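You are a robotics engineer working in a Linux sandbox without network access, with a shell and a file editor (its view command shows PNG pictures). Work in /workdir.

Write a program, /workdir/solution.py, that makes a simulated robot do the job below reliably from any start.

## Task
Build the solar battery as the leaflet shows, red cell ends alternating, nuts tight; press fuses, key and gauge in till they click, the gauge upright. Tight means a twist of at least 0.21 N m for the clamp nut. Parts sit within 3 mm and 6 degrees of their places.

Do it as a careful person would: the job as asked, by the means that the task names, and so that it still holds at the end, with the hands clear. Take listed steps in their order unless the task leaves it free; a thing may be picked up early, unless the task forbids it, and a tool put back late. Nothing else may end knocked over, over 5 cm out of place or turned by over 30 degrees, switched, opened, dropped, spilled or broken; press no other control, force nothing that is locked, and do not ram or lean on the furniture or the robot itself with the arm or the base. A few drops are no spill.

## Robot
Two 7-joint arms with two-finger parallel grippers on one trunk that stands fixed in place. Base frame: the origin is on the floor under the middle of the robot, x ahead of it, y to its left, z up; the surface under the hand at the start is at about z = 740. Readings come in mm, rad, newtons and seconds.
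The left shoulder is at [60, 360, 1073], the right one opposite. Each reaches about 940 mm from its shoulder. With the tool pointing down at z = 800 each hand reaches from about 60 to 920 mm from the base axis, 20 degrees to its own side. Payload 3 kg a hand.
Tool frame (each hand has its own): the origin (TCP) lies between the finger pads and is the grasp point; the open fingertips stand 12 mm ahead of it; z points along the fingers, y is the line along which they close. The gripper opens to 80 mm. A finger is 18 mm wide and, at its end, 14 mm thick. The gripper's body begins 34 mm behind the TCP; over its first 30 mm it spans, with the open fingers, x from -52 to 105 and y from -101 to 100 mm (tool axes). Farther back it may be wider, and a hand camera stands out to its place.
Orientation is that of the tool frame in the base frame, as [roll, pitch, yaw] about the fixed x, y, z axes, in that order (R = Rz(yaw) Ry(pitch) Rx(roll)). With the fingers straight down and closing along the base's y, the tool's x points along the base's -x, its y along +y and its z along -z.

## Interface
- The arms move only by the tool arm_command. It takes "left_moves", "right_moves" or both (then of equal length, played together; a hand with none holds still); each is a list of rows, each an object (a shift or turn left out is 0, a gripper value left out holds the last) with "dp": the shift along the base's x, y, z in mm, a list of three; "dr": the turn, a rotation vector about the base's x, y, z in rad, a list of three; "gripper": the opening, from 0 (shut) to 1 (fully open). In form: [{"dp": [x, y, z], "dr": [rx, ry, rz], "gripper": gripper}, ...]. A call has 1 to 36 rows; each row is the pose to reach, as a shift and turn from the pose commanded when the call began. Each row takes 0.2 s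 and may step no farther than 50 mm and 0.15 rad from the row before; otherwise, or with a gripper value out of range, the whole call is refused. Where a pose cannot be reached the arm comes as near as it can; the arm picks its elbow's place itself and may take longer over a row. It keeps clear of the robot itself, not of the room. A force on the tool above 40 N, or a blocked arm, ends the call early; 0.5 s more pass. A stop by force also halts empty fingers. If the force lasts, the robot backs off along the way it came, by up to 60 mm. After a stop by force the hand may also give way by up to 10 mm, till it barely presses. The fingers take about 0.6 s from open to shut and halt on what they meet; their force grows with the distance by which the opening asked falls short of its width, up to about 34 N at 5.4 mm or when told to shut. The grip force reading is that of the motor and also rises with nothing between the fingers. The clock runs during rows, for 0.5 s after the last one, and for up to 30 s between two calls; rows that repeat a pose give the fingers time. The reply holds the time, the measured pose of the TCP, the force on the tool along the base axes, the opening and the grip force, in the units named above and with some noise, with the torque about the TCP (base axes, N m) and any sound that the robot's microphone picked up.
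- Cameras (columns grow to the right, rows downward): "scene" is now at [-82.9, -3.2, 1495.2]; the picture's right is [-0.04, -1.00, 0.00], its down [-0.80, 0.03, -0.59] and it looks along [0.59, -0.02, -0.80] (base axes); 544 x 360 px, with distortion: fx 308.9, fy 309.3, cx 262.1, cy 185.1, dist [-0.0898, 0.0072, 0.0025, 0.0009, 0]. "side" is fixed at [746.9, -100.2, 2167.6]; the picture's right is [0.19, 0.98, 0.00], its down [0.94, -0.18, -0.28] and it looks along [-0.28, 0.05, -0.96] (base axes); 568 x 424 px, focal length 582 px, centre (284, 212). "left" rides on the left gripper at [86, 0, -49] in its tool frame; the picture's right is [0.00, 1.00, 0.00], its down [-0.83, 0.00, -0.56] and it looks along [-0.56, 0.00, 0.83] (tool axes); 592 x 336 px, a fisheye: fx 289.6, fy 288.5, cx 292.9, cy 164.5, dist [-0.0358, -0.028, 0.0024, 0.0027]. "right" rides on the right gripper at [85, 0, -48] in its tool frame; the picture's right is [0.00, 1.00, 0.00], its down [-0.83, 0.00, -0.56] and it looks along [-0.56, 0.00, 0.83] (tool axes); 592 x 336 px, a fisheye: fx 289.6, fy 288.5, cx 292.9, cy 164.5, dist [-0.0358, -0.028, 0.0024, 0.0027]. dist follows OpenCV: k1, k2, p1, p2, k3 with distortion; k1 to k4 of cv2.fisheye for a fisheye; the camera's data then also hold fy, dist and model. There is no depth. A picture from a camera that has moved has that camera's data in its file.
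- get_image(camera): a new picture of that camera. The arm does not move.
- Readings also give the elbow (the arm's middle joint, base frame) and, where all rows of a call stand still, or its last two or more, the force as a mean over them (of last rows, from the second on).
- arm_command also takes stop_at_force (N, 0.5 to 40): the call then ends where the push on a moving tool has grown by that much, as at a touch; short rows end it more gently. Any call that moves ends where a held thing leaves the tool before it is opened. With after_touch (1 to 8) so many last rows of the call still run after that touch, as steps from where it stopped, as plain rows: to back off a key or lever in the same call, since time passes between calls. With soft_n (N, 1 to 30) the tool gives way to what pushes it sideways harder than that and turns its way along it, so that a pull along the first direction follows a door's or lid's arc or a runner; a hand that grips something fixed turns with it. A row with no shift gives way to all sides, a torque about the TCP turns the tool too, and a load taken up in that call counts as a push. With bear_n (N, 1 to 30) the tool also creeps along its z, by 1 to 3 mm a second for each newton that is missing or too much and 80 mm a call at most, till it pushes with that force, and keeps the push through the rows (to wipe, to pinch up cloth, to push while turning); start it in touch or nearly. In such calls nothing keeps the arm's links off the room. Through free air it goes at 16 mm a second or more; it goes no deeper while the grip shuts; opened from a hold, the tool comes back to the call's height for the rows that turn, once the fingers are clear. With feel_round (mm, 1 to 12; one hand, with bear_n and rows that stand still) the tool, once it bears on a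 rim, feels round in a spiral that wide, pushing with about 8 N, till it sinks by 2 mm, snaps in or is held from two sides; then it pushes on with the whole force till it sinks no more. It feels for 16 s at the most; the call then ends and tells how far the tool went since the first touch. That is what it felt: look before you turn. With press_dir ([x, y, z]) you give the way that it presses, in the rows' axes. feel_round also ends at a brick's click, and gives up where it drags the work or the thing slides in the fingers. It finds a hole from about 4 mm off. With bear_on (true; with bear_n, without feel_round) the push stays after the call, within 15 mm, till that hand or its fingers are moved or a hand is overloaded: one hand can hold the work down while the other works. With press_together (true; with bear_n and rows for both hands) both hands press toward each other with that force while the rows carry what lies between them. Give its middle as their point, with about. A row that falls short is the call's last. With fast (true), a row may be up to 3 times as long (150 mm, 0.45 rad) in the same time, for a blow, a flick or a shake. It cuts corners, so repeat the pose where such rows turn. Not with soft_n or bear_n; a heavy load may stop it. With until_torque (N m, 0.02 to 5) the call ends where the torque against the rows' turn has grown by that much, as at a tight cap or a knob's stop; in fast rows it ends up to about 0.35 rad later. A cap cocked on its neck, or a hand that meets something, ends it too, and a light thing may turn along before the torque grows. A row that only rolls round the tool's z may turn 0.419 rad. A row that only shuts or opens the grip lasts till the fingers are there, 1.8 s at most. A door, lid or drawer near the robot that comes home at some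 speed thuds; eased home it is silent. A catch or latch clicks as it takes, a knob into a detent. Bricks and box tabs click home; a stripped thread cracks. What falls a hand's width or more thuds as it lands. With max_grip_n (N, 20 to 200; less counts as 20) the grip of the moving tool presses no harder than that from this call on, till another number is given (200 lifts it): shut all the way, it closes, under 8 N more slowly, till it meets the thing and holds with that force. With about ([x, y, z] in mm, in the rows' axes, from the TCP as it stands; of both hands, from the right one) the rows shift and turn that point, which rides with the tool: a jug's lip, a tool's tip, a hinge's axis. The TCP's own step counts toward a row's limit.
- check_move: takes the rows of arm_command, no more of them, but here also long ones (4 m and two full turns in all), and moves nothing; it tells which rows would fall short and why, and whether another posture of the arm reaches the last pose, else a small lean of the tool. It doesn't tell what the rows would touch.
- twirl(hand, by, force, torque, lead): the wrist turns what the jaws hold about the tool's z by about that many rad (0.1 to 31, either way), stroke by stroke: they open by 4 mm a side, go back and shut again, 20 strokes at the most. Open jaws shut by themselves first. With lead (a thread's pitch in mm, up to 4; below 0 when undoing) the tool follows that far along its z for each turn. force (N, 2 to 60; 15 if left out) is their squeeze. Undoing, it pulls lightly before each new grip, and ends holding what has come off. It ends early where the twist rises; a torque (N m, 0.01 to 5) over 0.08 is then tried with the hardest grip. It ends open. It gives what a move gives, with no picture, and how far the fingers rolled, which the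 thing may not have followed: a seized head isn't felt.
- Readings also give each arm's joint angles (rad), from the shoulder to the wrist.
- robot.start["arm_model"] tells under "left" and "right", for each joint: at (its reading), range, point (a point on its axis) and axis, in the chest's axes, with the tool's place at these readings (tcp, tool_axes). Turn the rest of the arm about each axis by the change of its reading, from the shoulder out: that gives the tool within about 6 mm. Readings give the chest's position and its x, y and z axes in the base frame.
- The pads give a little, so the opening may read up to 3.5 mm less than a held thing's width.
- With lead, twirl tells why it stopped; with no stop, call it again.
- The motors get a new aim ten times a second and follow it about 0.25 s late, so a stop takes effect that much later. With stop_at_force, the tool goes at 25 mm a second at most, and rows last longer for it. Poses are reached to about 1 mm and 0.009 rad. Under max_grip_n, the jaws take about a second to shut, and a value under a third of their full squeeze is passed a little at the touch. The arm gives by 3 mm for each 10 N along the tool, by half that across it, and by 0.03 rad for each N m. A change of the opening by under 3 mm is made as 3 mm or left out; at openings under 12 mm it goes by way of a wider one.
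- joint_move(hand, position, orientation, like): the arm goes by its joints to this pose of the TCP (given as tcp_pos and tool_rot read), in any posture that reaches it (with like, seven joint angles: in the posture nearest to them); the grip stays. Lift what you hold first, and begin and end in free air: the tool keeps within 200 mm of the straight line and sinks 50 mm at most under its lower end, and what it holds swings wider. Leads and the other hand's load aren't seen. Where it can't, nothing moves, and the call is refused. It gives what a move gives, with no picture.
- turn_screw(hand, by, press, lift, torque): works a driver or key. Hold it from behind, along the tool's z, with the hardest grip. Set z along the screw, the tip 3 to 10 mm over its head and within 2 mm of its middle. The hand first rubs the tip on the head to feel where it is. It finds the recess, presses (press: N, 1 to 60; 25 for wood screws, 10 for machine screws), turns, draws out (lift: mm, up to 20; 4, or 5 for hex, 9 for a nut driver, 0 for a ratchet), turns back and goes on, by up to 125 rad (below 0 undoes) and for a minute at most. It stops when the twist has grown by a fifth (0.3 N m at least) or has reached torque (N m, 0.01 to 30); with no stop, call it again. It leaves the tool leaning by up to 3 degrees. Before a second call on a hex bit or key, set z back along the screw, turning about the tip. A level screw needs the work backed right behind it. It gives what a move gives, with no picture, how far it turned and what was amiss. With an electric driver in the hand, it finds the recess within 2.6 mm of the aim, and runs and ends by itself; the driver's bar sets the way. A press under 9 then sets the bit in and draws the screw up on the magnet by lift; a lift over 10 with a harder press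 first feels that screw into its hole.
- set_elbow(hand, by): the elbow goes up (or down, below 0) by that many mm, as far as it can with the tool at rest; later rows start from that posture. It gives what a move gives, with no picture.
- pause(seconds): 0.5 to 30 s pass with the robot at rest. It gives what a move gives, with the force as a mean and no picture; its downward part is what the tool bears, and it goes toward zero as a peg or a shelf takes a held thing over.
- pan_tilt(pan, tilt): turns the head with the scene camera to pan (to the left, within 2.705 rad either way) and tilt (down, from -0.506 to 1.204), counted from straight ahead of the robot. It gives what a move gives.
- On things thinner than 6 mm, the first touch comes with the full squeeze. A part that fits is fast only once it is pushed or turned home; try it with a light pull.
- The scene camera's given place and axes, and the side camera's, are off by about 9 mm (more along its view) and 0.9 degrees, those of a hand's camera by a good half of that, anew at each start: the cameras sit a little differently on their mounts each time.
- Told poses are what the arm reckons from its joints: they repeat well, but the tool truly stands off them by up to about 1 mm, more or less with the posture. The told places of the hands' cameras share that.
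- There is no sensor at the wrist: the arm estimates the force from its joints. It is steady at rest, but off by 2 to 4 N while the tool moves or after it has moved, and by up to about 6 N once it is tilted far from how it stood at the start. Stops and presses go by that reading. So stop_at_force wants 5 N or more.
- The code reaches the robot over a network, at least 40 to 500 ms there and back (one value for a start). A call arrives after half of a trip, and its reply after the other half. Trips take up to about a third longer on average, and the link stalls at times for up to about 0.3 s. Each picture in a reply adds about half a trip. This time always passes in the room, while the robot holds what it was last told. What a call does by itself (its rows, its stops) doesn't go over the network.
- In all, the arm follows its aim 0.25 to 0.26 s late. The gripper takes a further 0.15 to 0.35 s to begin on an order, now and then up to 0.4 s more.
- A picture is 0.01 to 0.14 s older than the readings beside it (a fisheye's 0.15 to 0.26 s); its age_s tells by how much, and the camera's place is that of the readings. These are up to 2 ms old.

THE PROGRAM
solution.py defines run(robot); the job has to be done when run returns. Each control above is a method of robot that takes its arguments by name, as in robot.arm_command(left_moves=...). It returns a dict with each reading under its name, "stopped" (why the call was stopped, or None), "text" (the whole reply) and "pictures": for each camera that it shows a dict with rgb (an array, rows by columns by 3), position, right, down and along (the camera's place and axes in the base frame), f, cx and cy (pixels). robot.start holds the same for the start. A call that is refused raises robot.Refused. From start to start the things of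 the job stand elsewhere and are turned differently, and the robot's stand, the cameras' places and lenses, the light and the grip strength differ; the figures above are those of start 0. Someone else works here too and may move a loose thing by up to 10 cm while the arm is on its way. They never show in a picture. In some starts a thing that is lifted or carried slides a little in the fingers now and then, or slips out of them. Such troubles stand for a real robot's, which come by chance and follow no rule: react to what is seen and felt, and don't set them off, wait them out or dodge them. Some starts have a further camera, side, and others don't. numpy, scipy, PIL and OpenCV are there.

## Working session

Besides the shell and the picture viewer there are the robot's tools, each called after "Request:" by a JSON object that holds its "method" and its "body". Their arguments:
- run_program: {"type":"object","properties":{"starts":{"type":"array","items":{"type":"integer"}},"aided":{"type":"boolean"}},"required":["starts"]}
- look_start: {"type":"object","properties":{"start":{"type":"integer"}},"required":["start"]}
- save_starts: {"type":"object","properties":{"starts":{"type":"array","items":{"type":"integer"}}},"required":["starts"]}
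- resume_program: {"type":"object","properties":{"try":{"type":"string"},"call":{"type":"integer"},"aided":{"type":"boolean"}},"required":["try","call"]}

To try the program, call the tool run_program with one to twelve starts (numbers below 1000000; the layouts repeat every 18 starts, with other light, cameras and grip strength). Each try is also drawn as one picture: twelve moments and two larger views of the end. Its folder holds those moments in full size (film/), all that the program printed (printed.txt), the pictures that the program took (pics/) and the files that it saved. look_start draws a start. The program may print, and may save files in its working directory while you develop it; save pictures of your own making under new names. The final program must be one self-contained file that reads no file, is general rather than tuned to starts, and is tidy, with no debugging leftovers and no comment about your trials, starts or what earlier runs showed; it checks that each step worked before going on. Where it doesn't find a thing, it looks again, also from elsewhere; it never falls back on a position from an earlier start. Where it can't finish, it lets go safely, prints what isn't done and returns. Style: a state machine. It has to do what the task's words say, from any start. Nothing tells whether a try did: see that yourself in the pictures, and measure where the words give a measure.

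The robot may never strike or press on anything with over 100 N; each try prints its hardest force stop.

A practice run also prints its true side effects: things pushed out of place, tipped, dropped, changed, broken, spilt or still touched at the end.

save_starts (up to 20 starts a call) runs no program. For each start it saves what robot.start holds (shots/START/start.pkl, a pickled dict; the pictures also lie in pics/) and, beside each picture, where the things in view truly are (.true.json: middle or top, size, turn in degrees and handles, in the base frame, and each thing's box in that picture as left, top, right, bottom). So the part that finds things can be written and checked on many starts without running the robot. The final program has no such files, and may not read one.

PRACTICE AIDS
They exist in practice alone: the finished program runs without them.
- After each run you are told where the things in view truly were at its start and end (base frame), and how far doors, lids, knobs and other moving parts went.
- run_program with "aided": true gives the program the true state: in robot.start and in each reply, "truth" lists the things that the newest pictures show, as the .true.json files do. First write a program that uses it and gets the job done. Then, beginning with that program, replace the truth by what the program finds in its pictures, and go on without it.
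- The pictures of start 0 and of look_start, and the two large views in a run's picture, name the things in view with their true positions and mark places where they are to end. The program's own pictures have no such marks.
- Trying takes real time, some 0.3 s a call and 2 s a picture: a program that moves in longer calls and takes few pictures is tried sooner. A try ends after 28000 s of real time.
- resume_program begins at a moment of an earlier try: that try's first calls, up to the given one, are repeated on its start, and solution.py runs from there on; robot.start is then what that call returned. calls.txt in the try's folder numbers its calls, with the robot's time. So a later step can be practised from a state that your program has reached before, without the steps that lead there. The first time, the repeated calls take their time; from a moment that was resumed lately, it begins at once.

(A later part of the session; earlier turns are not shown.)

```bash
cd /workdir && cat src/i_plan.py src/h_motion.py
```

```text
# ---------------------------------------------------------------- the leaflet's steps, and how to hold each part

HALF_TURN = pose(axes=rot(Z * PI))


@dataclass(eq=False)
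class Step:
    """A part's place in the case's frame. entry is the height over that place at which it meets its rim or post."""
    shape: Shape
    place: np.ndarray
    entry: float
    ending: str = "rest"
    part: Thing = None
    troubles: int = 0
    bumps: int = 0
    plans: int = 0
    setbacks: Counter = field(default_factory=Counter)

    def twins(self):
        """The turns about the upright that leave the step done."""
        count = 1 if self.shape is GAUGE else self.shape.folds or 12
        return [pose(axes=rot(Z * 2 * PI * k / count)) for k in range(count)]

    def outcomes(self):
        """The poses in which the part may be left at its place: rightly, turned round, or hanging on one rod's top."""
        hanging = [pose(Z * self.entry / 2, rot(X * self.entry / (2 * y))) for y in ROD_Y if self.shape is PRESSURE_PLATE]
        return [self.place @ T for T in (np.eye(4), HALF_TURN, *hanging)]


def leaflet_steps():
    washer = FLOOR + WASHER_TOP
    return [
        *[Step(FUSES[colour], pose([SOCKET_X, y, DECK - 12]), 12, "click") for colour, y in FUSE_Y.items()],
        Step(KEY, pose([SOCKET_X, KEY_Y, DECK - 16]), 16, "click"),
        Step(GAUGE, pose([SOCKET_X, GAUGE_Y, DECK - 14]), 14, "click"),
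        *[Step(INSULATOR, pose([0, y, FLOOR]), 40 - FLOOR) for y in SLOT_Y],
        *[Step(CELL, pose([0, y, FLOOR], rot(Z * PI * k)), 40 - FLOOR) for k, y in enumerate(POCKET_Y)],
        *[Step(LINK, pose([POST_X * (-1) ** k, y, washer]), 10) for k, y in enumerate(SLOT_Y)],
        Step(TERMINALS["red"], pose([-POST_X, POCKET_Y[0], washer]), 10),
        Step(TERMINALS["black"], pose([-POST_X, POCKET_Y[3], washer]), 10),
        Step(PRESSURE_PLATE, pose([0, 0, SHOULDER]), ROD_TOP - SHOULDER),
        *[Step(NUT, pose([0, y, SHOULDER + 12]), ROD_TOP - SHOULDER - 12, "screw") for y in ROD_Y]]


@dataclass
class Hold:
    arm: Arm
    grip: Grip
    cost: float


@dataclass
class Plan:
    """The holds through which a part goes on its way to the target, and the poses in which it can pass from hand to hand.

    A part that is dragged is not gripped: the fingertips bear on its top.
    """
    part: Thing
    holds: list
    target: np.ndarray
    meetings: list = ()
    dragged: bool = False

    @property
    def cost(self):
        return sum(hold.cost for hold in self.holds) + HANDOVER_COST * (len(self.holds) - 1)


LEAST_PLAY, HANDOVER_COST, SETBACK_COST, HANDOVER_Z, HOVER = 2.5, 12.0, 8.0, 1075.0, 110.0
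LEAST_OUTREACH, MOST_CAUTION = 305.0, 4
MEETING_SPOTS = [(-20, 250), (-60, 200), (-110, 100), (-110, 0), (-180, 0)]


class Planner:
    """Chooses the arms and grips for taking a part to a target. things are all that stands about, but for the part.

    setbacks counts how often each grip has failed. caution is the extra room that the hand needs where it lifts the part,
    and keeps the wrist farther from the shoulder too.
    """

    def __init__(self, arms, things, setbacks, caution=0.0):
        self.arms, self.things, self.setbacks, self.caution, self.known = arms, things, setbacks, caution, {}

    def crowding(self, T, width, spare=0.0):
        """The cost of letting the hand down to a pose; infinite if it doesn't fit."""
        key = (*np.round(T[:3].ravel(), 2) + 0.0, width)
            room = FAR if T[2, 2] < -0.8 else -FAR
            for up in (0, 60):
                if room >= 0:
                    room = min(room, clearance(shifted(T, Z * up), width + 2 * LEAST_PLAY, self.things))
            self.known[key] = room
        return max(0.0, 6 - self.known[key]) ** 2 / 5 if self.known[key] >= spare else math.inf

    def reaches(self, arm, T):
        """Whether the arm gets down to a pose from over it."""
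        key = (*np.round(T[:3].ravel(), 2) + 0.0, arm)
            rise = max(HOVER, CRUISE_Z + 30 - T[2, 3])
            easy = stretch(arm, T) < 12 and length(outreach(arm, T)[0]) > LEAST_OUTREACH + 6 * self.caution
            course = arm.course(*arm.ready, shifted(T, Z * rise)) if easy else None
            joints = arm.follow(course[1], [shifted(T, Z * rise / 2), T]) if course else None
            self.known[key] = joints is not None and wrist_clearance(arm, joints, self.things) >= 0

    def holds(self, T, grips, spare=0.0):
        """The holds that have room at a part in this pose, the cheapest first."""
        options = [(self.crowding(T @ grip.T, grip.width, spare), grip) for grip in grips]
        return sorted((Hold(arm, grip, cost + grip.cost / 2 + SETBACK_COST * self.setbacks[grip] + stretch(arm, T @ grip.T))
                       for cost, grip in options if cost < math.inf for arm in self.arms), key=lambda hold: hold.cost)

    def lifts(self, part, most):
        """The holds in reach that lift the part: first its own grips, then rough ones."""
        for rough in (False, True):
            holds = self.holds(part.T, pinches(part) if rough else part.shape.grips, self.caution)
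            holds = (hold for hold in holds if not rough or clearance(part.T @ hold.grip.T, hold.grip.width + 8, [part]) >= 0)
            yield list(itertools.islice((hold for hold in holds if self.reaches(hold.arm, part.T @ hold.grip.T)), most))

    def ease(self, part):
        """2 if one of its own grips lifts the part, 1 if only a rough one does, else 0."""
        return next((2 - k for k, lifts in enumerate(self.lifts(part, 1)) if lifts), 0)

    def plan(self, part, targets):
        """The cheapest plan that is in reach, or None."""
        lifts, plans = self.holds(part.T, part.shape.grips, self.caution), []
        for target in targets:
            for first, last in itertools.product(lifts, self.holds(target, part.shape.grips)):
                if first.arm is last.arm and first.grip is last.grip:
                    plans.append(Plan(part, [replace(first, cost=first.cost + last.cost)], target))
                elif first.arm is not last.arm and abs(first.grip.approach @ last.grip.approach) < 0.1:
                    plans.append(Plan(part, [first, last], target))
        return next(filter(self.works, sorted(plans, key=lambda plan: plan.cost)), None)

    def works(self, plan):
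        """Tells whether the arms can follow the plan, and fills in where they meet."""
        first, last = plan.holds[0], plan.holds[-1]
        if not (self.reaches(first.arm, plan.part.T @ first.grip.T) and self.reaches(last.arm, plan.target @ last.grip.T)):
            return False
        if first is not last and can_pass(first.grip, last.grip):
            plan.meetings = list(itertools.islice(self.meetings(plan.part, first, last), 6))
        return first is last or bool(plan.meetings)

    def meetings(self, part, giver, taker):
        """Poses of the part in which the giver holds it from the side and the taker comes from above.

        The first are beside the case, on the part's side: what falls there is far from the table's edge and from the pockets.
        """
        case = next(thing.T for thing in self.things if thing.shape is CASE)
        hanging, toward = pose(axes=taker.grip.hanging), apply(inv(case), part.middle)[1]
        side = hanging @ giver.grip.T
        for (x, y), bearing in itertools.product(MEETING_SPOTS, (1.2, 0.8, 1.57, 0.4)):
            turn = -giver.arm.side * bearing - math.atan2(side[1, 2], side[0, 2])
            T = pose(apply(case, [x, math.copysign(y, toward), HANDOVER_Z - TABLE_Z - side[2, 3]]), rot(Z * turn)) @ hanging
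            giving, taking = T @ giver.grip.T, T @ taker.grip.T
            if max(stretch(giver.arm, giving), stretch(taker.arm, taking)) < 5 and self.reaches(taker.arm, taking):
                course = giver.arm.course(*giver.arm.ready, giving)
                if course and wrist_clearance(giver.arm, course[1], self.things) >= FAR:
                    yield T

    def shift(self, part, lifts, target):
        """The cheapest plan by which one of these holds takes the part to the target, or None."""
        holds = [replace(hold, cost=hold.cost + stretch(hold.arm, target @ hold.grip.T) + crowding) for hold in lifts
                 if (crowding := self.crowding(shifted(target, 2 * Z) @ hold.grip.T, hold.grip.width)) < math.inf]
        return next(filter(self.works, (Plan(part, [hold], target) for hold in sorted(holds, key=lambda hold: hold.cost))), None)

    def aside(self, part, on_table, wanted=lambda T: True):
        """A plan that takes the part to an open place on the table that is wanted there, or None."""
        for lifts in filter(None, self.lifts(part, 16)):
            plans = filter(None, (self.shift(part, lifts, T) for T in open_places(part, self.things, on_table)))
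            if plan := next((plan for plan in plans if wanted(plan.target)), None):
                return plan
        return None

    def dragging(self, part, on_table, case):
        """A plan that drags a part that lies too tightly for any grip to the nearest place where its own grips fit.

        If there is no such place, it is dragged to a roomier one, or the plan is None. No way is taken in which it might topple.
        """
        def room(T):
            return min(things_gap(Thing(part.shape, T), thing) for thing in self.things)

        careful, possible = Planner(self.arms, self.things, self.setbacks, MOST_CAUTION), []
        ways = [rot(Z * (heading(case.T) + turn)) @ X for turn in np.arange(16) * PI / 8]
        extents, holds = np.ptp(apply(part.T, part.shape.hull) @ np.transpose(ways), axis=0), self.holds(part.T, bearings(part))
        ways = [(way, holds) for way, extent in zip(ways, extents) if top_of(part) - foot_of(part) < max(30, 0.6 * extent)]
        for distance in range(15, 271, 15):
            ways = [(way, [hold for hold in holds
                           if self.crowding(shifted(part.T, distance * way) @ hold.grip.T, hold.grip.width) < math.inf])
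                    for way, holds in ways if holds and can_slide(part, distance * way, self.things, on_table)]
            for way, holds in ways if distance % 30 == 0 else ():
                plans = (Plan(part, [hold], shifted(part.T, distance * way), dragged=True) for hold in holds)
                for plan in itertools.islice(filter(self.works, plans), 1):
                    if all(next(careful.lifts(Thing(part.shape, shifted(plan.target, -short * way)), 1)) for short in (15, 0)):
                        return plan
                    possible.append(plan)
        roomier = (plan for plan in possible if room(plan.target) > room(part.T) + 5)
        return max(roomier, key=lambda plan: room(plan.target), default=None)

    def turning(self, part, on_table):
        """A plan that lays a part that is upside down on its side, or sets one on its side upright; None if there is none."""
        rest = next(rest for rest in part.shape.rests if (abs(rest[2, 2]) < 0.5 if part.upside_down else rest[2, 2] > 0.9))
        return self.plan(part, open_places(Thing(part.shape, pose(part.T[:3, 3], rest)), self.things, on_table, 8))

    def unload(self, arm, on_table, skip):
        """A plan that sets what the arm holds down on an open place, not on the first so many if there are more."""
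        hanging = Thing(arm.held.shape, pose(arm.held.T[:3, 3], arm.grip.hanging))
        places = (T for T in open_places(hanging, self.things, on_table)
                  if self.crowding(T @ inv(arm.in_hand), arm.grip.width) < math.inf and self.reaches(arm, T @ inv(arm.in_hand)))
        if not (places := list(itertools.islice(places, skip + 1))):
            raise Trouble(f"there is no room to put the {arm.held.shape.name} down")
        return Plan(arm.held, [Hold(arm, arm.grip, 0)], places[-1])


@cache
def can_pass(first, second):
    """Whether a second hand can come down on a part that a first one holds, and the first one draw back."""
    ways = itertools.chain(
        ((first.T, first.width, shifted(second.T, -second.approach * up), second.width + 8) for up in (0, 15, 35)),
        ((first.T @ pose(-Z * back), first.width + 8, second.T, second.width) for back in (0, 15, 35)))
    return all(hands_clearance(*way) >= 0 for way in ways)


def pinches(part):
    """Rough grips across a part's outline, whichever way it lies, where it doesn't taper between the pads.

    They come from above, and on a part that lies aslant also from halfway to its slant.
    """
    axes = part.T[:3, :3].T * np.sign(part.T[2, :3])[:, None]
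    slant, found = swing(Z, axes[axes[:, 2].argmax()]), []
    tilts = [0 * slant] + [slant / 2] * int(length(slant) > 0.15)
    for tilt, turn, offset in itertools.product(tilts, np.arange(12) * PI / 12, (0, -4, 4)):
        frame = pose(part.middle, rot(tilt) @ rot(Z * turn))
        to_part, points = inv(part.T) @ frame, apply(inv(frame) @ part.T, part.shape.hull)
        _, side, height = points[np.abs(points[:, 0] - offset) < 10].T
        for level in np.arange(max(height.min() + 1.5, height.max() - 34), height.max() - 4, 5):
            spanned, on_pads = side[height > level - 1], side[(height > level + 2.5) & (height < level + 18)]
            if len(on_pads) and (width := np.ptp(spanned)) < min(FULL_OPENING - 4, np.ptp(on_pads) + 2):
                tips = apply(to_part, [offset, spanned.min() + width / 2, level])
                cost = width / 2 + abs(offset) + 2 * (level - height.min())
                found += [replace(grip, rough=True)
                          for grip in grips(tips, to_part[:3, 1], -to_part[:3, 2], width, (0.2, 0.4, 0.6), cost)]
    return found


def bearings(part):
    """The ways in which the fingertips can bear on the top of a part, near its middle."""
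    spots = part.middle + lattice((-10, 0, 10), (-10, 0, 10), [0])
    spots[:, 2] = level_at(spots, [part])
    return [grip for spot, turn in itertools.product(spots[spots[:, 2] > part.middle[2]], np.arange(8) * PI / 8)
            for grip in grips(apply(inv(part.T), spot), (rot(Z * turn) @ Y) @ part.T[:3, :3], -part.T[2, :3], 8,
                              (0.15, 0.3, 0.5), length((spot - part.middle)[:2]) / 2)]


def can_slide(part, way, things, on_table):
    """Whether the part, shifted so, is on the table and no deeper in any of the things than it seems to be now."""
    there = Thing(part.shape, shifted(part.T, way))
    cells = np.rint((apply(there.T, part.shape.hull)[:, :2] - [CHART_X[0], CHART_Y[0]]) / CHART_STEP).T
    return (ndimage.map_coordinates(on_table.reshape(len(CHART_X), -1), cells, order=0).all()
            and all(things_gap(there, thing) > min(2, things_gap(part, thing)) - 1 for thing in things))


def outreach(arm, T):
    """The level ways to the wrist from the arm's own shoulder and from the other one."""
    return T[:2, 3] - 200 * T[:2, 2] - arm.pivots[0, :2] * [[1, 1], [1, -1]]


def stretch(arm, T):
    """The cost of a tool pose for an arm: far out, close to a shoulder, over on the other side, or with the wrist wound."""
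    out, across = outreach(arm, T)
    wound = abs(wrap(yaw_and_tilt(T)[0] - math.atan2(out[1], out[0]) + 0.75 * arm.side))
    beyond = [(340 - length(out)) / 35, (340 - length(across)) / 20, (-arm.side * T[1, 3] - 150) / 80, wound - 1.6]
    return ((length(out) - 520) / 170) ** 2 + np.sum(np.maximum(beyond, 0) ** 2)


def open_places(part, things, on_table, count=200):
    """Poses on the table for the part, lying as it does now: the roomiest and nearest first."""
    grid = lattice(CHART_X, CHART_Y, [TABLE_Z])
    room = ndimage.distance_transform_edt(on_table.reshape(len(CHART_X), -1)).ravel() * CHART_STEP - 10
    for thing in things:
        outline = cKDTree(apply(thing.T, thinned(thing.shape.hull, 1500))[:, :2])
        keep_off = 60 if thing.shape is CASE else 30 * (top_of(thing) > TABLE_Z + 45)
        room = np.minimum(room, outline.query(grid[:, :2], distance_upper_bound=160)[0] - keep_off)
    room = room.reshape(len(CHART_X), -1)
    spots, places = lattice(np.arange(260, 760, 20), np.arange(-600, 700, 20)), []
    effort = length(spots - part.middle[:2]) / 30 + length(spots - [450, 0]) / 25
    for turn in np.arange(-3, 5) * PI / 4 - wrap(4 * heading(part.T)) / 4 * part.upright:
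        T = resting(part.shape, rot(Z * turn) @ part.T[:3, :3], np.zeros(3), TABLE_Z)
        cells = (spots[:, None] + apply(T, thinned(part.shape.hull, 80))[:, :2] - grid[0, :2]) / CHART_STEP
        least = ndimage.map_coordinates(room, np.moveaxis(cells, -1, 0), order=1).min(1)
        merit = np.where(least > 8, np.minimum(least, 45) - effort - abs(turn), -np.inf)
        while merit.max() > -np.inf:
            places.append((merit.max(), shifted(T, [*spots[merit.argmax()], 0])))
            merit[length(spots - spots[merit.argmax()]) < 70] = -np.inf
    return [T for _, T in sorted(places, key=lambda place: -place[0])[:count]]


def next_plan(arms, things, step, case, on_table, caution):
    """The plan for the step, or else one that moves a part aside to make it possible; None if neither."""
    loose = [thing for thing in things if thing.shape.grips and not thing.fitted]
    targets = [case.T @ step.place @ twin for twin in step.twins()]

    def planner(*without, more=()):
        return Planner(arms, [thing for thing in things if thing not in without] + list(more), step.setbacks, caution)

    def freeing(part, blockers, wanted=lambda T: True):
        """Moves the part aside, or else the nearest of the things that may be in its way, or else drags it out."""
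        plan = planner(part).aside(part, on_table, wanted)
        near = sorted((thing for thing in blockers if thing is not part),
                      key=lambda thing: things_gap(thing, part) + length(thing.middle - part.middle))
        if not plan and not planner(part).ease(part):
            for k, blocker in enumerate(near[:4]):
                cleared = [part, *near[:k + 1]]
                if planner(*cleared).ease(part):
                    plan = freeing(blocker, near, lambda T: planner(*cleared, more=[Thing(blocker.shape, T)]).ease(part))
                    break
            return plan or planner(part).dragging(part, on_table, case)
        return plan

    ghost = Thing(step.shape, targets[0])
    on_place = [thing for thing in loose
                if any(things_gap(thing, Thing(step.shape, shifted(ghost.T, Z * up))) < 0 for up in (0, 10, 20, 40))]
    if on_place and max(on_place, key=top_of).shape is not step.shape:
        return freeing(max(on_place, key=top_of), loose)
    for later in loose:
        if later.shape is not step.shape and length(later.middle - ghost.middle) < later.shape.radius + 170:
            afterwards = planner(*loose, more=[ghost])
            if (ease := afterwards.ease(later)) < 2 and ease < planner(*loose).ease(later):
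                if plan := freeing(later, loose, lambda T: afterwards.ease(Thing(later.shape, T)) > ease):
                    return plan

    def onward(own, part):
        """A hand-over gives a quarter turn, and a gauge has to show its dial before it is taken to its place."""
        if part.upside_down or (part.shape is GAUGE and not part.upright):
            return own.turning(part, on_table)
        return own.plan(part, targets)

    parts = [max(on_place, key=top_of)] if on_place else [thing for thing in loose if thing.shape is step.shape]
    plans = [plan for part in parts if (plan := onward(planner(part), part))]
    if plans:
        return min(plans, key=lambda plan: plan.cost)
    for part in parts:
        own = planner(part)
        if plan := freeing(part, loose, lambda T: onward(own, Thing(part.shape, T))):
            return plan
    near = sorted((thing for thing in loose if length(thing.middle - ghost.middle) < 170), key=top_of, reverse=True)
    if any(onward(planner(part, *near), part) for part in parts):
        for blocker in near:
            if plan := freeing(blocker, loose, lambda T: length((T - ghost.T)[:2, 3]) > 190):
                return plan
    return next(filter(None, (freeing(part, loose, lambda T: length((T - part.T)[:2, 3]) > 60) for part in parts)), None)


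# ---------------------------------------------------------------- moving and looking

CRUISE_Z = TABLE_Z + 180
ELBOW_ROOM, FARTHEST_ASIDE, WELL_INSIDE = 370.0, 760.0, 120.0


def camera_pose(target, distance, yaw, lean):
    """The tool pose whose camera looks at the target, leaning that far from straight down."""
    axes = rot(Z * yaw) @ rot(Y * (CAMERA_PITCH - lean)) @ DOWN
    return pose(target - axes @ (distance * CAMERA_AXIS + CAMERA_PLACE), axes)


class Mover:
    """Both arms amid the known things."""

    def __init__(self, robot):
        self.robot = robot
        self.arms = [Arm(robot, "right"), Arm(robot, "left")]
        self.case, self.things = None, []

    def other(self, arm):
        return self.arms[arm is self.arms[0]]

    def around(self, *excepted):
        """The things that stand somewhere, but for these."""
        held = [arm.held for arm in self.arms]
        return [thing for thing in self.things if thing not in excepted and thing not in held]

    def room_for(self, arm, T, opening, *excepted):
        """The spare room of the hand, with what it holds, at a pose."""
        things, other = self.around(*excepted), self.other(arm)
        least = clearance(T, opening, things)
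        if arm.held:
            carried = Thing(arm.held.shape, T @ arm.in_hand)
            least = min([least] + [things_gap(carried, thing) for thing in things])
        if length(T[:3, 3] - other.T[:3, 3]) < 550:
            least = min(least, hands_clearance(T, opening, other.T, other.opening))
        return least

    def admits(self, arm, T, opening):
        return stretch(arm, T) < 20 and self.room_for(arm, T, opening) >= 0

    def cruising(self, arm, T, extra):
        """The pose raised, if need be, till the hand and what it holds pass over all but the leaflet."""
        low = hand_points(T, arm.opening)[:, 2].min()
        if arm.held:
            low = min(low, foot_of(Thing(arm.held.shape, T @ arm.in_hand)))
        return shifted(T, Z * max(0.0, CRUISE_Z + extra - low))

    def ways(self, arm, goal):
        """Lists of stops on the way to the goal, the safest first."""
        for extra in (0, 50, 120):
            over_here, over_there = self.cruising(arm, arm.T, extra), self.cruising(arm, goal, extra)
            yield [over_here, over_there, goal]
            yield [over_here, shifted(over_here, -X * (70 + extra)), shifted(over_there, -X * (70 + extra)), over_there, goal]
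            level = pose([450, (arm.T[1, 3] + goal[1, 3]) / 2, max(1000, over_here[2, 3], over_there[2, 3])], DOWN)
            yield [over_here, level, over_there, goal]
        yield from ([over_there, goal], [over_here, goal], [level, over_there, goal], [over_here, level, goal], [level, goal])

    def route(self, arm, goal, opening):
        """The poses up, across and down to the goal; None if no way is clear and in reach."""
        needed = min(12, self.room_for(arm, arm.T, arm.opening), self.room_for(arm, goal, opening)) - 2
        for stops in self.ways(arm, goal) if self.admits(arm, goal, opening) else ():
            poses, joints, at = [], arm.joints, arm.T
            for stop in stops:
                course = arm.course(joints, at, stop)
                if course is None:
                    break
                if not np.allclose(stop, at):
                    poses += between(at, stop, course[0])
                    if stop is not goal and length(stop[:3, 3] - at[:3, 3]) > 60:
                        poses.append(stop)
                joints, at = course[1], stop
            else:
                if wrist_clearance(arm, joints, self.around()) >= 0 and all(
                        self.room_for(arm, T, opening if T[2, 3] > arm.T[2, 3] else arm.opening) >= needed for T in poses):
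                    return poses or [goal]
        return None

    def way_up(self, arm):
        """The poses that lift the held part and, as soon as there is room, take it in from the table's edge."""
        out = apply(inv(self.case.T), arm.held.middle)[0]
        inward = self.case.T[:3, 0] * np.clip(np.clip(out, -WELL_INSIDE, WELL_INSIDE) - out, -90, 90)
        for clear in (shifted(arm.T, Z * rise) for rise in (30, 55, 80) if length(inward) > 15):
            slant = between(clear, shifted(arm.T, Z * HOVER + inward), shift=20)
            joints = arm.follow(arm.joints, slant)
            if joints is not None and wrist_clearance(arm, joints, self.around()) >= FAR and all(
                    self.room_for(arm, T, arm.opening) >= 15 for T in [clear, *slant]):
                note("slant", out, inward[0], clear[2, 3] - arm.T[2, 3])
                return between(arm.T, clear, shift=25) + slant
        return between(arm.T, shifted(arm.T, Z * HOVER), shift=25)

    def reach(self, arm, goals, opening=None):
        """Goes to the first of the goals to which there is a way, if need be from the ready posture. Tells whether it did."""
        width = arm.opening if opening is None else opening
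        for afresh in (False, True):
            if afresh:
                goals = [goal for goal in goals if self.admits(arm, goal, width) and arm.course(*arm.ready, goal)]
                if goals:
                    self.get_ready(arm)
            if poses := next(filter(None, (self.route(arm, goal, width) for goal in goals)), None):
                arm.travel(poses, opening)
                return True
        return False

    def get_ready(self, arm):
        """Brings the arm to the pose and posture from which the planner reckons."""
        joints, T = arm.ready
        arm.travel(self.route(arm, T, arm.opening) or between(arm.T, self.cruising(arm, arm.T, 130)))
        if np.abs(joints - arm.joints).max() > 0.3:
            arm.take_posture(joints, T)

    def go(self, arm, goals, opening=None):
        """Like reach, once the other arm is out of the way."""
        other = self.other(arm)
        farthest = max(other.side * T[1, 3] for T in (arm.T, goals[0]))
        if not other.held and other.side * other.T[1, 3] < min(farthest + ELBOW_ROOM, FARTHEST_ASIDE) - 5:
            self.park(other, max(farthest, other.side * self.case.T[1, 3] + 120))
        self.straighten(arm)
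        return self.reach(arm, goals, opening)

    def straighten(self, arm):
        """The elbow creeps round as the arm works; this brings it back, with the empty hand well clear of all."""
        if not arm.held and arm.usual_posture() is not None:
            high = self.cruising(arm, arm.T, 50)
            if self.room_for(arm, high, arm.opening) >= FAR and arm.follow(arm.joints, [high]) is not None:
                arm.line(high)
                if (joints := arm.usual_posture()) is not None:
                    arm.take_posture(joints, arm.T)

    def park(self, arm, farthest):
        """Takes the arm aside, so that the other one can come that far over to its side."""
        aside = arm.side * np.clip(farthest + ELBOW_ROOM, 330, FARTHEST_ASIDE)
        places = itertools.product((420, 520), (1080, 1000), (0, -0.8 * arm.side))
        if not self.reach(arm, [pose([x, aside, z], rot(Z * yaw) @ DOWN) for x, z, yaw in places]):
            raise Trouble(f"the {arm.name} arm finds no way aside")
        self.straighten(arm)

    def look(self, arm):
        """A view from the hand's camera. Its place is reckoned from the tool's, so that the two agree."""
        picture = self.robot.get_image(camera=arm.name)["pictures"][arm.name]
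        return View(dict(picture, position=apply(arm.T, CAMERA_PLACE)), arm.lens, [(a.T, a.opening) for a in self.arms])

    def look_at(self, arm, target, distance, yaws, leans):
        """A view of the target from the first pose that can be had, or None."""
        goals = [camera_pose(target, distance, yaw, lean) for yaw in yaws for lean in leans]
        return self.look(arm) if self.go(arm, goals) else None
```

View /workdir/tmp/a.png

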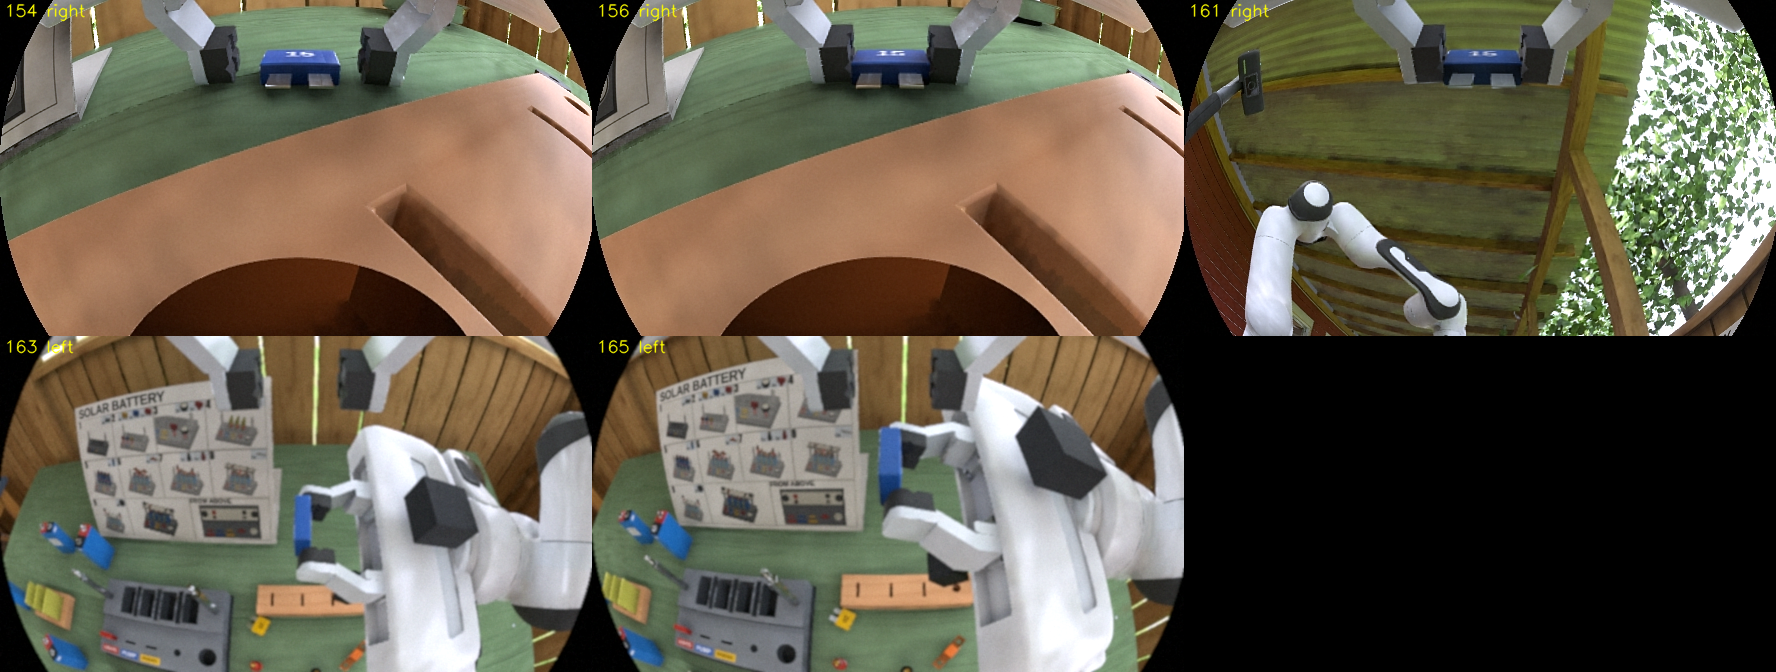

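```bash
cd /workdir && cat dev.py && cat mksnap.py && cat devrun.py && cat build.py
```

```text
import glob,pickle,sys,time
_src=''.join(open(f).read() for f in sorted(glob.glob('/workdir/src/*.py')))
open('/workdir/tmp/_all.py','w').write(_src)
exec(compile(_src,'/workdir/tmp/_all.py','exec'))
from geo import mosaic,lab,grid
np.set_printoptions(precision=2,suppress=True,linewidth=170)
def draw(view,things,scale=2,others=(),crop=None,flip=True):
    im=cv2.resize(np.clip(view.image,0,255).astype(np.uint8),None,fx=scale,fy=scale,interpolation=cv2.INTER_CUBIC)
    allp=[]
    for t in things:
        P=apply(t.T,t.shape.contours(apply(inv(t.T),view.eye))[0])
        P=P[view.sees(P+0.5*unit(view.eye-P),[o for o in list(things)+list(others) if o is not t])]
        uv=(view.project(P)+0.5)*scale-0.5; allp.append(uv)
        for u,v in uv: cv2.circle(im,(int(round(u*4)),int(round(v*4))),3,(255,0,255),-1,cv2.LINE_AA,2)
    if crop is not None:
        c=((view.project(np.array(crop[0],float))+0.5)*scale).astype(int); r=crop[1]
        im=cv2.getRectSubPix(im,(2*r,2*r),(float(c[0]),float(c[1])))
    return np.ascontiguousarray(im[::-1,::-1]) if flip and view.fisheye else im
PAL=np.array([(0,90,0),(255,0,0),(255,130,0),(255,255,0),(160,255,60),(0,80,255),(190,140,100),(90,0,110),(128,128,128),(255,255,255),(0,255,255),(0,255,255)])
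def classes(view):
    c=view.colours[:10]; return (PAL[c.argmax(0)]*(c.max(0)[...,None]/255)).astype(np.uint8)
def tool_of(reply,name):
    return pose(reply[name+'_tcp_pos'],Rotation.from_euler('xyz',reply[name+'_tool_rot']).as_matrix()),reply[name+'_grip_width']
def load_views(run):
    """-> start, lenses, list of (camera, View, call no)"""
    L=pickle.load(open(f'runs/{run}/rec.pkl','rb'))
    lenses={k:Lens() for k in ('left','right','scene','side')}; hands={}; out=[]
    for n,(name,kw,r) in enumerate(L):
        for a in ('left','right'):
            if a+'_tcp_pos' in r: hands[a]=tool_of(r,a)
        for cam,p in (r.get('pictures') or {}).items():
            out.append((cam,View(p,lenses[cam],list(hands.values())),n))
    return L[0][2],lenses,out
def truth(k):
    seen={}
    for f in glob.glob(f'shots/{k}/pics/*.true.json'):
        for t in __import__('json').load(open(f))['things']: seen[(t['name'],tuple(t['centre']))]=t
    return list(seen.values())
import os
SURVEYS={k:f'006_start{k}' for k in (0,1,2)}|{k:f'008_start{k}' for k in (3,4,5,6,8,11,14,16)}
def survey(k):
    s,lenses,V=load_views(SURVEYS[k]); f=f'tmp/cal{k}.pkl'
    if not os.path.exists(f):
        d={}
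        for cam in ('right','left'):
            case=calibrate_on_case(lenses[cam],[v for c,v,n in V if c==cam and n>0][-7:]); d[cam]=(lenses[cam].mount,case.T)
        pickle.dump(d,open(f,'wb'))
    d=pickle.load(open(f,'rb'))
    for cam in d: lenses[cam].mount=d[cam][0]
    views=[v for c,v,n in V if c in d and n>0]
    T=d['right'][1].copy(); T[2,3]=TABLE_Z
    return s,V,views,Thing(CASE,fit(CASE,T,views,STANDING,reaches=(3,2,1.5)))
ALL=[FULL_RACK,CASE,BLOCK,RACK,LEAFLET,KEY,GAUGE,INSULATOR,CELL,LINK,PRESSURE_PLATE,NUT,*FUSES.values(),*TERMINALS.values()]
BYNAME={s.name:s for s in ALL}
def saved(k): return [Thing(BYNAME[n],T,quality=q) for n,T,q in pickle.load(open(f'tmp/things{k}.pkl','rb'))]
class Run:
    """a recorded try: view(n) and the things as the program believed them at that call"""
    def __init__(s,name):
        s.dir=glob.glob(f'/workdir/runs/{name}*')[0]; d=pickle.load(open(s.dir+'/rec.pkl','rb')); s.log=d['log']; s.n0=d['n0']; s.snaps=d['snaps']; s.ev={e[0]:e for e in d['events']}
        s.pics={}
        for f in glob.glob(s.dir+'/pics/*.json'):
            if 'true' not in f: s.pics.setdefault(tuple(__import__('json').load(open(f))['position']),[]).append(f[:-5]+'.png')
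    def picture(s,n,cam):
        p=dict(s.log[n-s.n0][2]['pictures'][cam]); fs=s.pics[tuple(p['position'])]
        f=[f for f in fs if os.path.basename(f) in (f'{n:03d}_{cam}.png',f'{n-s.n0:03d}_{cam}.png')] or fs
        p['rgb']=np.ascontiguousarray(cv2.imread(f[0])[...,::-1]); return p
    def view(s,n):
        _,cam,th,hands,mount,greens=s.ev[n]; L=Lens(); L.mount=mount; L.greens=list(greens)
        return View(dict(s.picture(n,cam),**({'position':apply(s.tool(n),CAMERA_PLACE)} if int(os.path.basename(s.dir)[:3])>15 else {})),L,hands)
    def things(s,n): return [Thing(BYNAME[k],T) for k,T in s.ev[n][2] if k in BYNAME]
    def tool(s,n): return s.ev[n][3][s.ev[n][1]=='left'][0]
CAM=pose(CAMERA_PLACE,np.array([[0,1,0],[-math.cos(CAMERA_PITCH),0,-math.sin(CAMERA_PITCH)],CAMERA_AXIS]).T)
class Plain:
    """a try without a record: views from its saved pictures"""
    def __init__(s,name):
        import json
        s.dir=glob.glob(f'/workdir/runs/{name}*')[0]; s.L={'left':Lens(),'right':Lens()}; s.files={}
        for f in glob.glob(s.dir+'/pics/*t.json'):
            n,cam=os.path.basename(f)[:-5].split('_')
            if cam in s.L and int(n): s.files[int(n)]=(cam,f)
        s.ns=sorted(s.files)
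    def view(s,n,opening=80):
        import json
        cam,f=s.files[n]; p=json.load(open(f)); p['rgb']=np.ascontiguousarray(cv2.imread(f[:-5]+'.png')[...,::-1])
        tool=View(p,Lens()).told@inv(CAM); v=View(p,s.L[cam],[(tool,opening)]); v.n,v.cam,v.tool=n,cam,tool; return v
    def calibrate(s):
        first=next(k for k,n in enumerate(s.ns) if s.files[n][0]=='left')
        left=list(itertools.takewhile(lambda n:s.files[n][0]=='left',s.ns[first:first+10]))
        s.own={'right':[s.view(n) for n in s.ns[:first]],'left':[s.view(n) for n in left]}
        s.cases={c:calibrate_on_case(s.L[c],s.own[c][-7:]) for c in s.own}
        T=s.cases['left'].copy(); T[2,3]=TABLE_Z; s.views=s.own['right']+s.own['left']
        s.case=Thing(CASE,fit(CASE,T,s.views,STANDING,reaches=(3,2,1.5)))
def resurvey(R):
    """the things of a Plain try as its survey finds them"""
    f=f'tmp/sv_{os.path.basename(R.dir)}.pkl'
    R.calibrate()
    j=Job.__new__(Job); j.steps=leaflet_steps(); j.step=j.steps[0]; j.lost=[]; j.arms=[]; j.case=R.case
    if os.path.exists(f):
        th,j.on_table=pickle.load(open(f,'rb')); j.things=[Thing(BYNAME[k],T) for k,T in th]; j.case=j.things[0]; return j
    chart=Chart(R.views,[R.case,find_leaflet(R.views,R.case)])
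    chart.find([PRESSURE_PLATE, FULL_RACK, BLOCK] + [CELL] * 4)
    chart.find([LINK] * 3 + [GAUGE, KEY, NUT, NUT, *FUSES.values()])
    chart.find(list(TERMINALS.values()))
    j.things,j.on_table=chart.things,chart.on_table&~chart.clutter()
    for thing in list(j.things):
        if thing.shape is FULL_RACK:
            thing.shape = RACK; j.things += [Thing(INSULATOR, thing.T @ pose([0, y, RACK_FLOOR])) for y in RACK_Y]
    j.discover(R.views)
    pickle.dump(([(t.shape.name,t.T) for t in j.things],j.on_table),open(f,'wb')); return j
"""snapshot for a try without a record: mk(RUN, start, call, done steps, moved={name:(x,y,yaw)})"""
from dev import *
import dev; dev.note=lambda *a:None
def mk(run,k,call,done,moved={}):
    R=Plain(run); j=resurvey(R); start=pickle.load(open(f'shots/{k}/start.pkl','rb')); start.pop('pictures')
    for s in j.steps[:done]:
        s.part=next(t for t in j.things if t.shape is s.shape and not t.fitted); s.part.T=j.case.T@s.place; s.part.fitted=True
    for name,(x,y,yaw) in moved.items():
        t=next(t for t in j.things if t.shape.name==name and not t.fitted); t.T=pose([x,y,TABLE_Z],rot(Z*np.radians(yaw)))
    for t in [t for t in j.things if t.shape is j.steps[done].shape and not t.fitted][:1]: j.things.remove(t)
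    j.step=j.steps[done]; j.discover([R.view(n) for n in R.ns[-6:]])
    print([(t.shape.name,t.middle.round(),round(t.quality,2)) for t in j.things if t.shape in (j.step.shape,LEAFLET,CASE) and not t.fitted],j.missing())
    class Rb: pass
    Rb.start=start; arms=[Arm(Rb,'right'),Arm(Rb,'left')]
    snap=dict(n=call,start=start,things=[(t.shape.name,t.T,t.fitted) for t in j.things],steps=[(j.things.index(s.part) if s.part else None,0) for s in j.steps],lost=[],on_table=np.packbits(j.on_table),
        arms=[dict(mount=R.L[a.name].mount,greens=list(R.L[a.name].greens),ready=a.ready) for a in arms])
    pickle.dump(dict(log=[('start',{},start)],snaps={call:snap},n0=0,events=[]),open(R.dir+'/rec.pkl','wb'))

# ================= development only =================
import sys, pickle as _pk, time as _tm, traceback as _tb, base64 as _b64, zlib as _zl
np.set_printoptions(precision=2,suppress=True,linewidth=170)
SNAP=None; STOP_AFTER=99; OFFLINE=False
_ALL=[FULL_RACK,CASE,BLOCK,RACK,LEAFLET,KEY,GAUGE,INSULATOR,CELL,LINK,PRESSURE_PLATE,NUT,*FUSES.values(),*TERMINALS.values()]
_print=print; _lines=[]
def print(*a,**k):
    if ': in place' in str(a[0]): return
    if sys.exc_info()[0] and issubclass(sys.exc_info()[0],(ArithmeticError,LookupError,ValueError)): _lines.append('    BUG '+_tb.format_exc()[-900:]); _lines.append('BUG')
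    _lines.append(' '.join(str(x) for x in a))
    if OFFLINE: _print(*a,**k)
def note(*a): print('   ',*[round(x,2) if isinstance(x,float) else x for x in a])
class Recorder:
    def __init__(s,robot,start=None,n=0):
        s._r=robot; s.start=dict(start or {},**robot.start); s.Refused=robot.Refused; s.n=s.n0=n; s.log=[('start',{},s.strip(s.start))]; s.snaps={}; s.events=[]
    def strip(s,r): return {k:({c:{a:b for a,b in p.items() if a!='rgb'} for c,p in v.items()} if k=='pictures' else v) for k,v in r.items()}
    def __getattr__(s,name):
        if name.startswith('_'): raise AttributeError(name)
        f=getattr(s._r,name)
        def call(**kw):
            s.n+=1
            r=f(**kw); s.log.append((name,kw,s.strip(r)))
            t=' | '.join(l for l in r.get('text','').split('\n') if l and not l.startswith(('time_s','left_','right_','chest','head pan','left joints','right joints','taken')))
            for a,b in (('the force on the tool changed by as much as was asked',''),('; the commanded pose now lies on the row\'s line, as far along as the tool got',''),('; the commanded pose is now the measured one',''),('tool went since the first touch','went')): t=t.replace(a,b)
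            t=__import__("re").sub(r"stops so far: \d+, the hardest at \d+ N( \| )?","",t)
            if t and not t.endswith('hand): '): print(f'      [{s.n}] {name}:',t[:300])
            return r
        return call
    def dump(s):
        if not OFFLINE: _pk.dump(dict(log=s.log,snaps=s.snaps,n0=s.n0,events=s.events),open('rec.pkl','wb'))
def snapshot(j):
    ix=lambda t:None if t is None or t not in j.things else j.things.index(t)
    return dict(n=j.robot.n,start={k:v for k,v in j.robot.start.items() if k!='pictures'},things=[(t.shape.name,t.T.copy(),t.fitted) for t in j.things],
      steps=[(ix(s.part),s.troubles) for s in j.steps],lost=[(t.shape.name,t.T.copy()) for t in j.lost],on_table=np.packbits(j.on_table),
      arms=[dict(mount=a.lens.mount,greens=list(a.lens.greens),ready=a.ready,T=a.T,joints=a.joints,opening=a.opening) for a in j.arms])
def restore(j,d):
    by={s.name:s for s in _ALL}
    j.things=[Thing(by[n],T,f) for n,T,f in d['things']]; j.case=j.things[0]; j.on_table=np.unpackbits(d['on_table'])[:len(CHART_X)*len(CHART_Y)]>0
    j.lost=[Thing(by[n],T) for n,T in d.get('lost',())]
    for s,(i,t) in zip(j.steps,d['steps']): s.part=None if i is None else j.things[i]; s.troubles=t
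    for a,e in zip(j.arms,d['arms']):
        a.lens.mount=e['mount']; a.lens.greens=list(e['greens'])
        for k in ('ready','T','joints','opening'):
            if k in e: setattr(a,k,e[k])
def _wrap(name):
    f=getattr(Job,name)
    def g(j):
        if name=='choose':
            j.robot.snaps[j.robot.n]=snapshot(j)
            if sum(s.part is not None for s in j.steps)>=STOP_AFTER: print('STOP at call',j.robot.n); return None
        n=j.robot.n; r=f(j)
        if name=='choose' and j.plan and r==j.approach:
            p=j.plan; gd=lambda g:f"w{g.width:.0f} p{g.T[:3,3].round(0)} z{g.T[:3,2].round(2)}"+' rough'*g.rough
            print(f'@{n} {p.part.shape.name} at {p.part.middle.round(0)} {p.holds[0].arm.name} '+' > '.join(gd(h.grip) for h in p.holds)+f' to {p.target[:3,3].round(0)} yaw {yaw_and_tilt(p.target@p.holds[-1].grip.T)[0]:.1f} cpu {_tm.process_time():.0f}')
        return r
    g.__name__=name; setattr(Job,name,g)
_wrap('choose')
_look=Mover.look
def _dev_look(j,arm):
    v=_look(j,arm); v.n=j.robot.n
    j.robot.events.append((v.n,arm.name,[(t.shape.name,t.T.copy()) for t in j.things],[(a.T,a.opening) for a in j.arms],arm.lens.mount.copy(),list(arm.lens.greens)))
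    return v
Mover.look=_dev_look
_sight=Job.sighted
def _dev_sight(j,part,leeway,*a):
    T=part.T; ok=_sight(j,part,leeway,*a)
    e=pose_error(part.shape,part.T,T)
    note('sight',j.views[-1].n,e[:3].round(1),np.degrees(e[3:]).round(1),judged(part.shape,part.T,j.views[-2:],j.around(part)).quality,'' if ok else 'NOT')
    return ok
Job.sighted=_dev_sight
_disc=Job.discover
def _dev_disc(j,views):
    old=list(j.things); _disc(j,views)
    for t in j.things:
        if t not in old: note('FOUND',t.shape.name,t.middle.round(0),'up',t.T[2,:3].round(2),t.quality)
    if j.missing(): note('MISSING',[s.name for s in j.missing()])
Job.discover=_dev_disc
def run(robot):
    d=SNAP and _pk.loads(_zl.decompress(_b64.b64decode(SNAP)))
    robot=Recorder(robot,d and d['start'],d['n'] if d else 0)
    try:
        job=Job(robot)
        if d: restore(job,d)
        job.run(job.choose if d else job.find_case)
    except Exception: print(_tb.format_exc()[-1500:])
    finally:
        robot.dump(); print('calls',robot.n,'cpu',round(_tm.process_time()),'done',sum(s.part is not None for s in job.steps),'troubles',[(s.shape.name,s.troubles) for s in job.steps if s.troubles])
        if not OFFLINE: open('log.txt','w').write('\n'.join(_lines)+'\n'); _print('\n'.join([l for l in _lines if l[0] not in ' @'][-8:]))
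"""build.py [dev] [snap=RUN:CALL] [stop=N] [extra.py]"""
import glob,sys,pickle,base64,zlib
src=''.join(open(f).read() for f in sorted(glob.glob('/workdir/src/*.py')))
if 'dev' not in sys.argv: src=__import__('re').sub(r'(?m)^ *note\(.*\)\n','',src)
for a in sys.argv[1:]:
    if a=='dev': src+=open('/workdir/devrun.py').read()
    elif a.startswith('snap='):
        run,n=a[5:].split(':'); d=pickle.load(open(glob.glob(f'/workdir/runs/{run}*/rec.pkl')[0],'rb'))['snaps'][int(n)]
        src+='\nSNAP=%r\n'%base64.b64encode(zlib.compress(pickle.dumps(d))).decode()
    elif a.startswith('stop='): src+='\nSTOP_AFTER=%s\n'%a[5:]
    else: src+=open(a).read()
open('/workdir/solution.py','w').write(src)
compile(src,'solution.py','exec')
```

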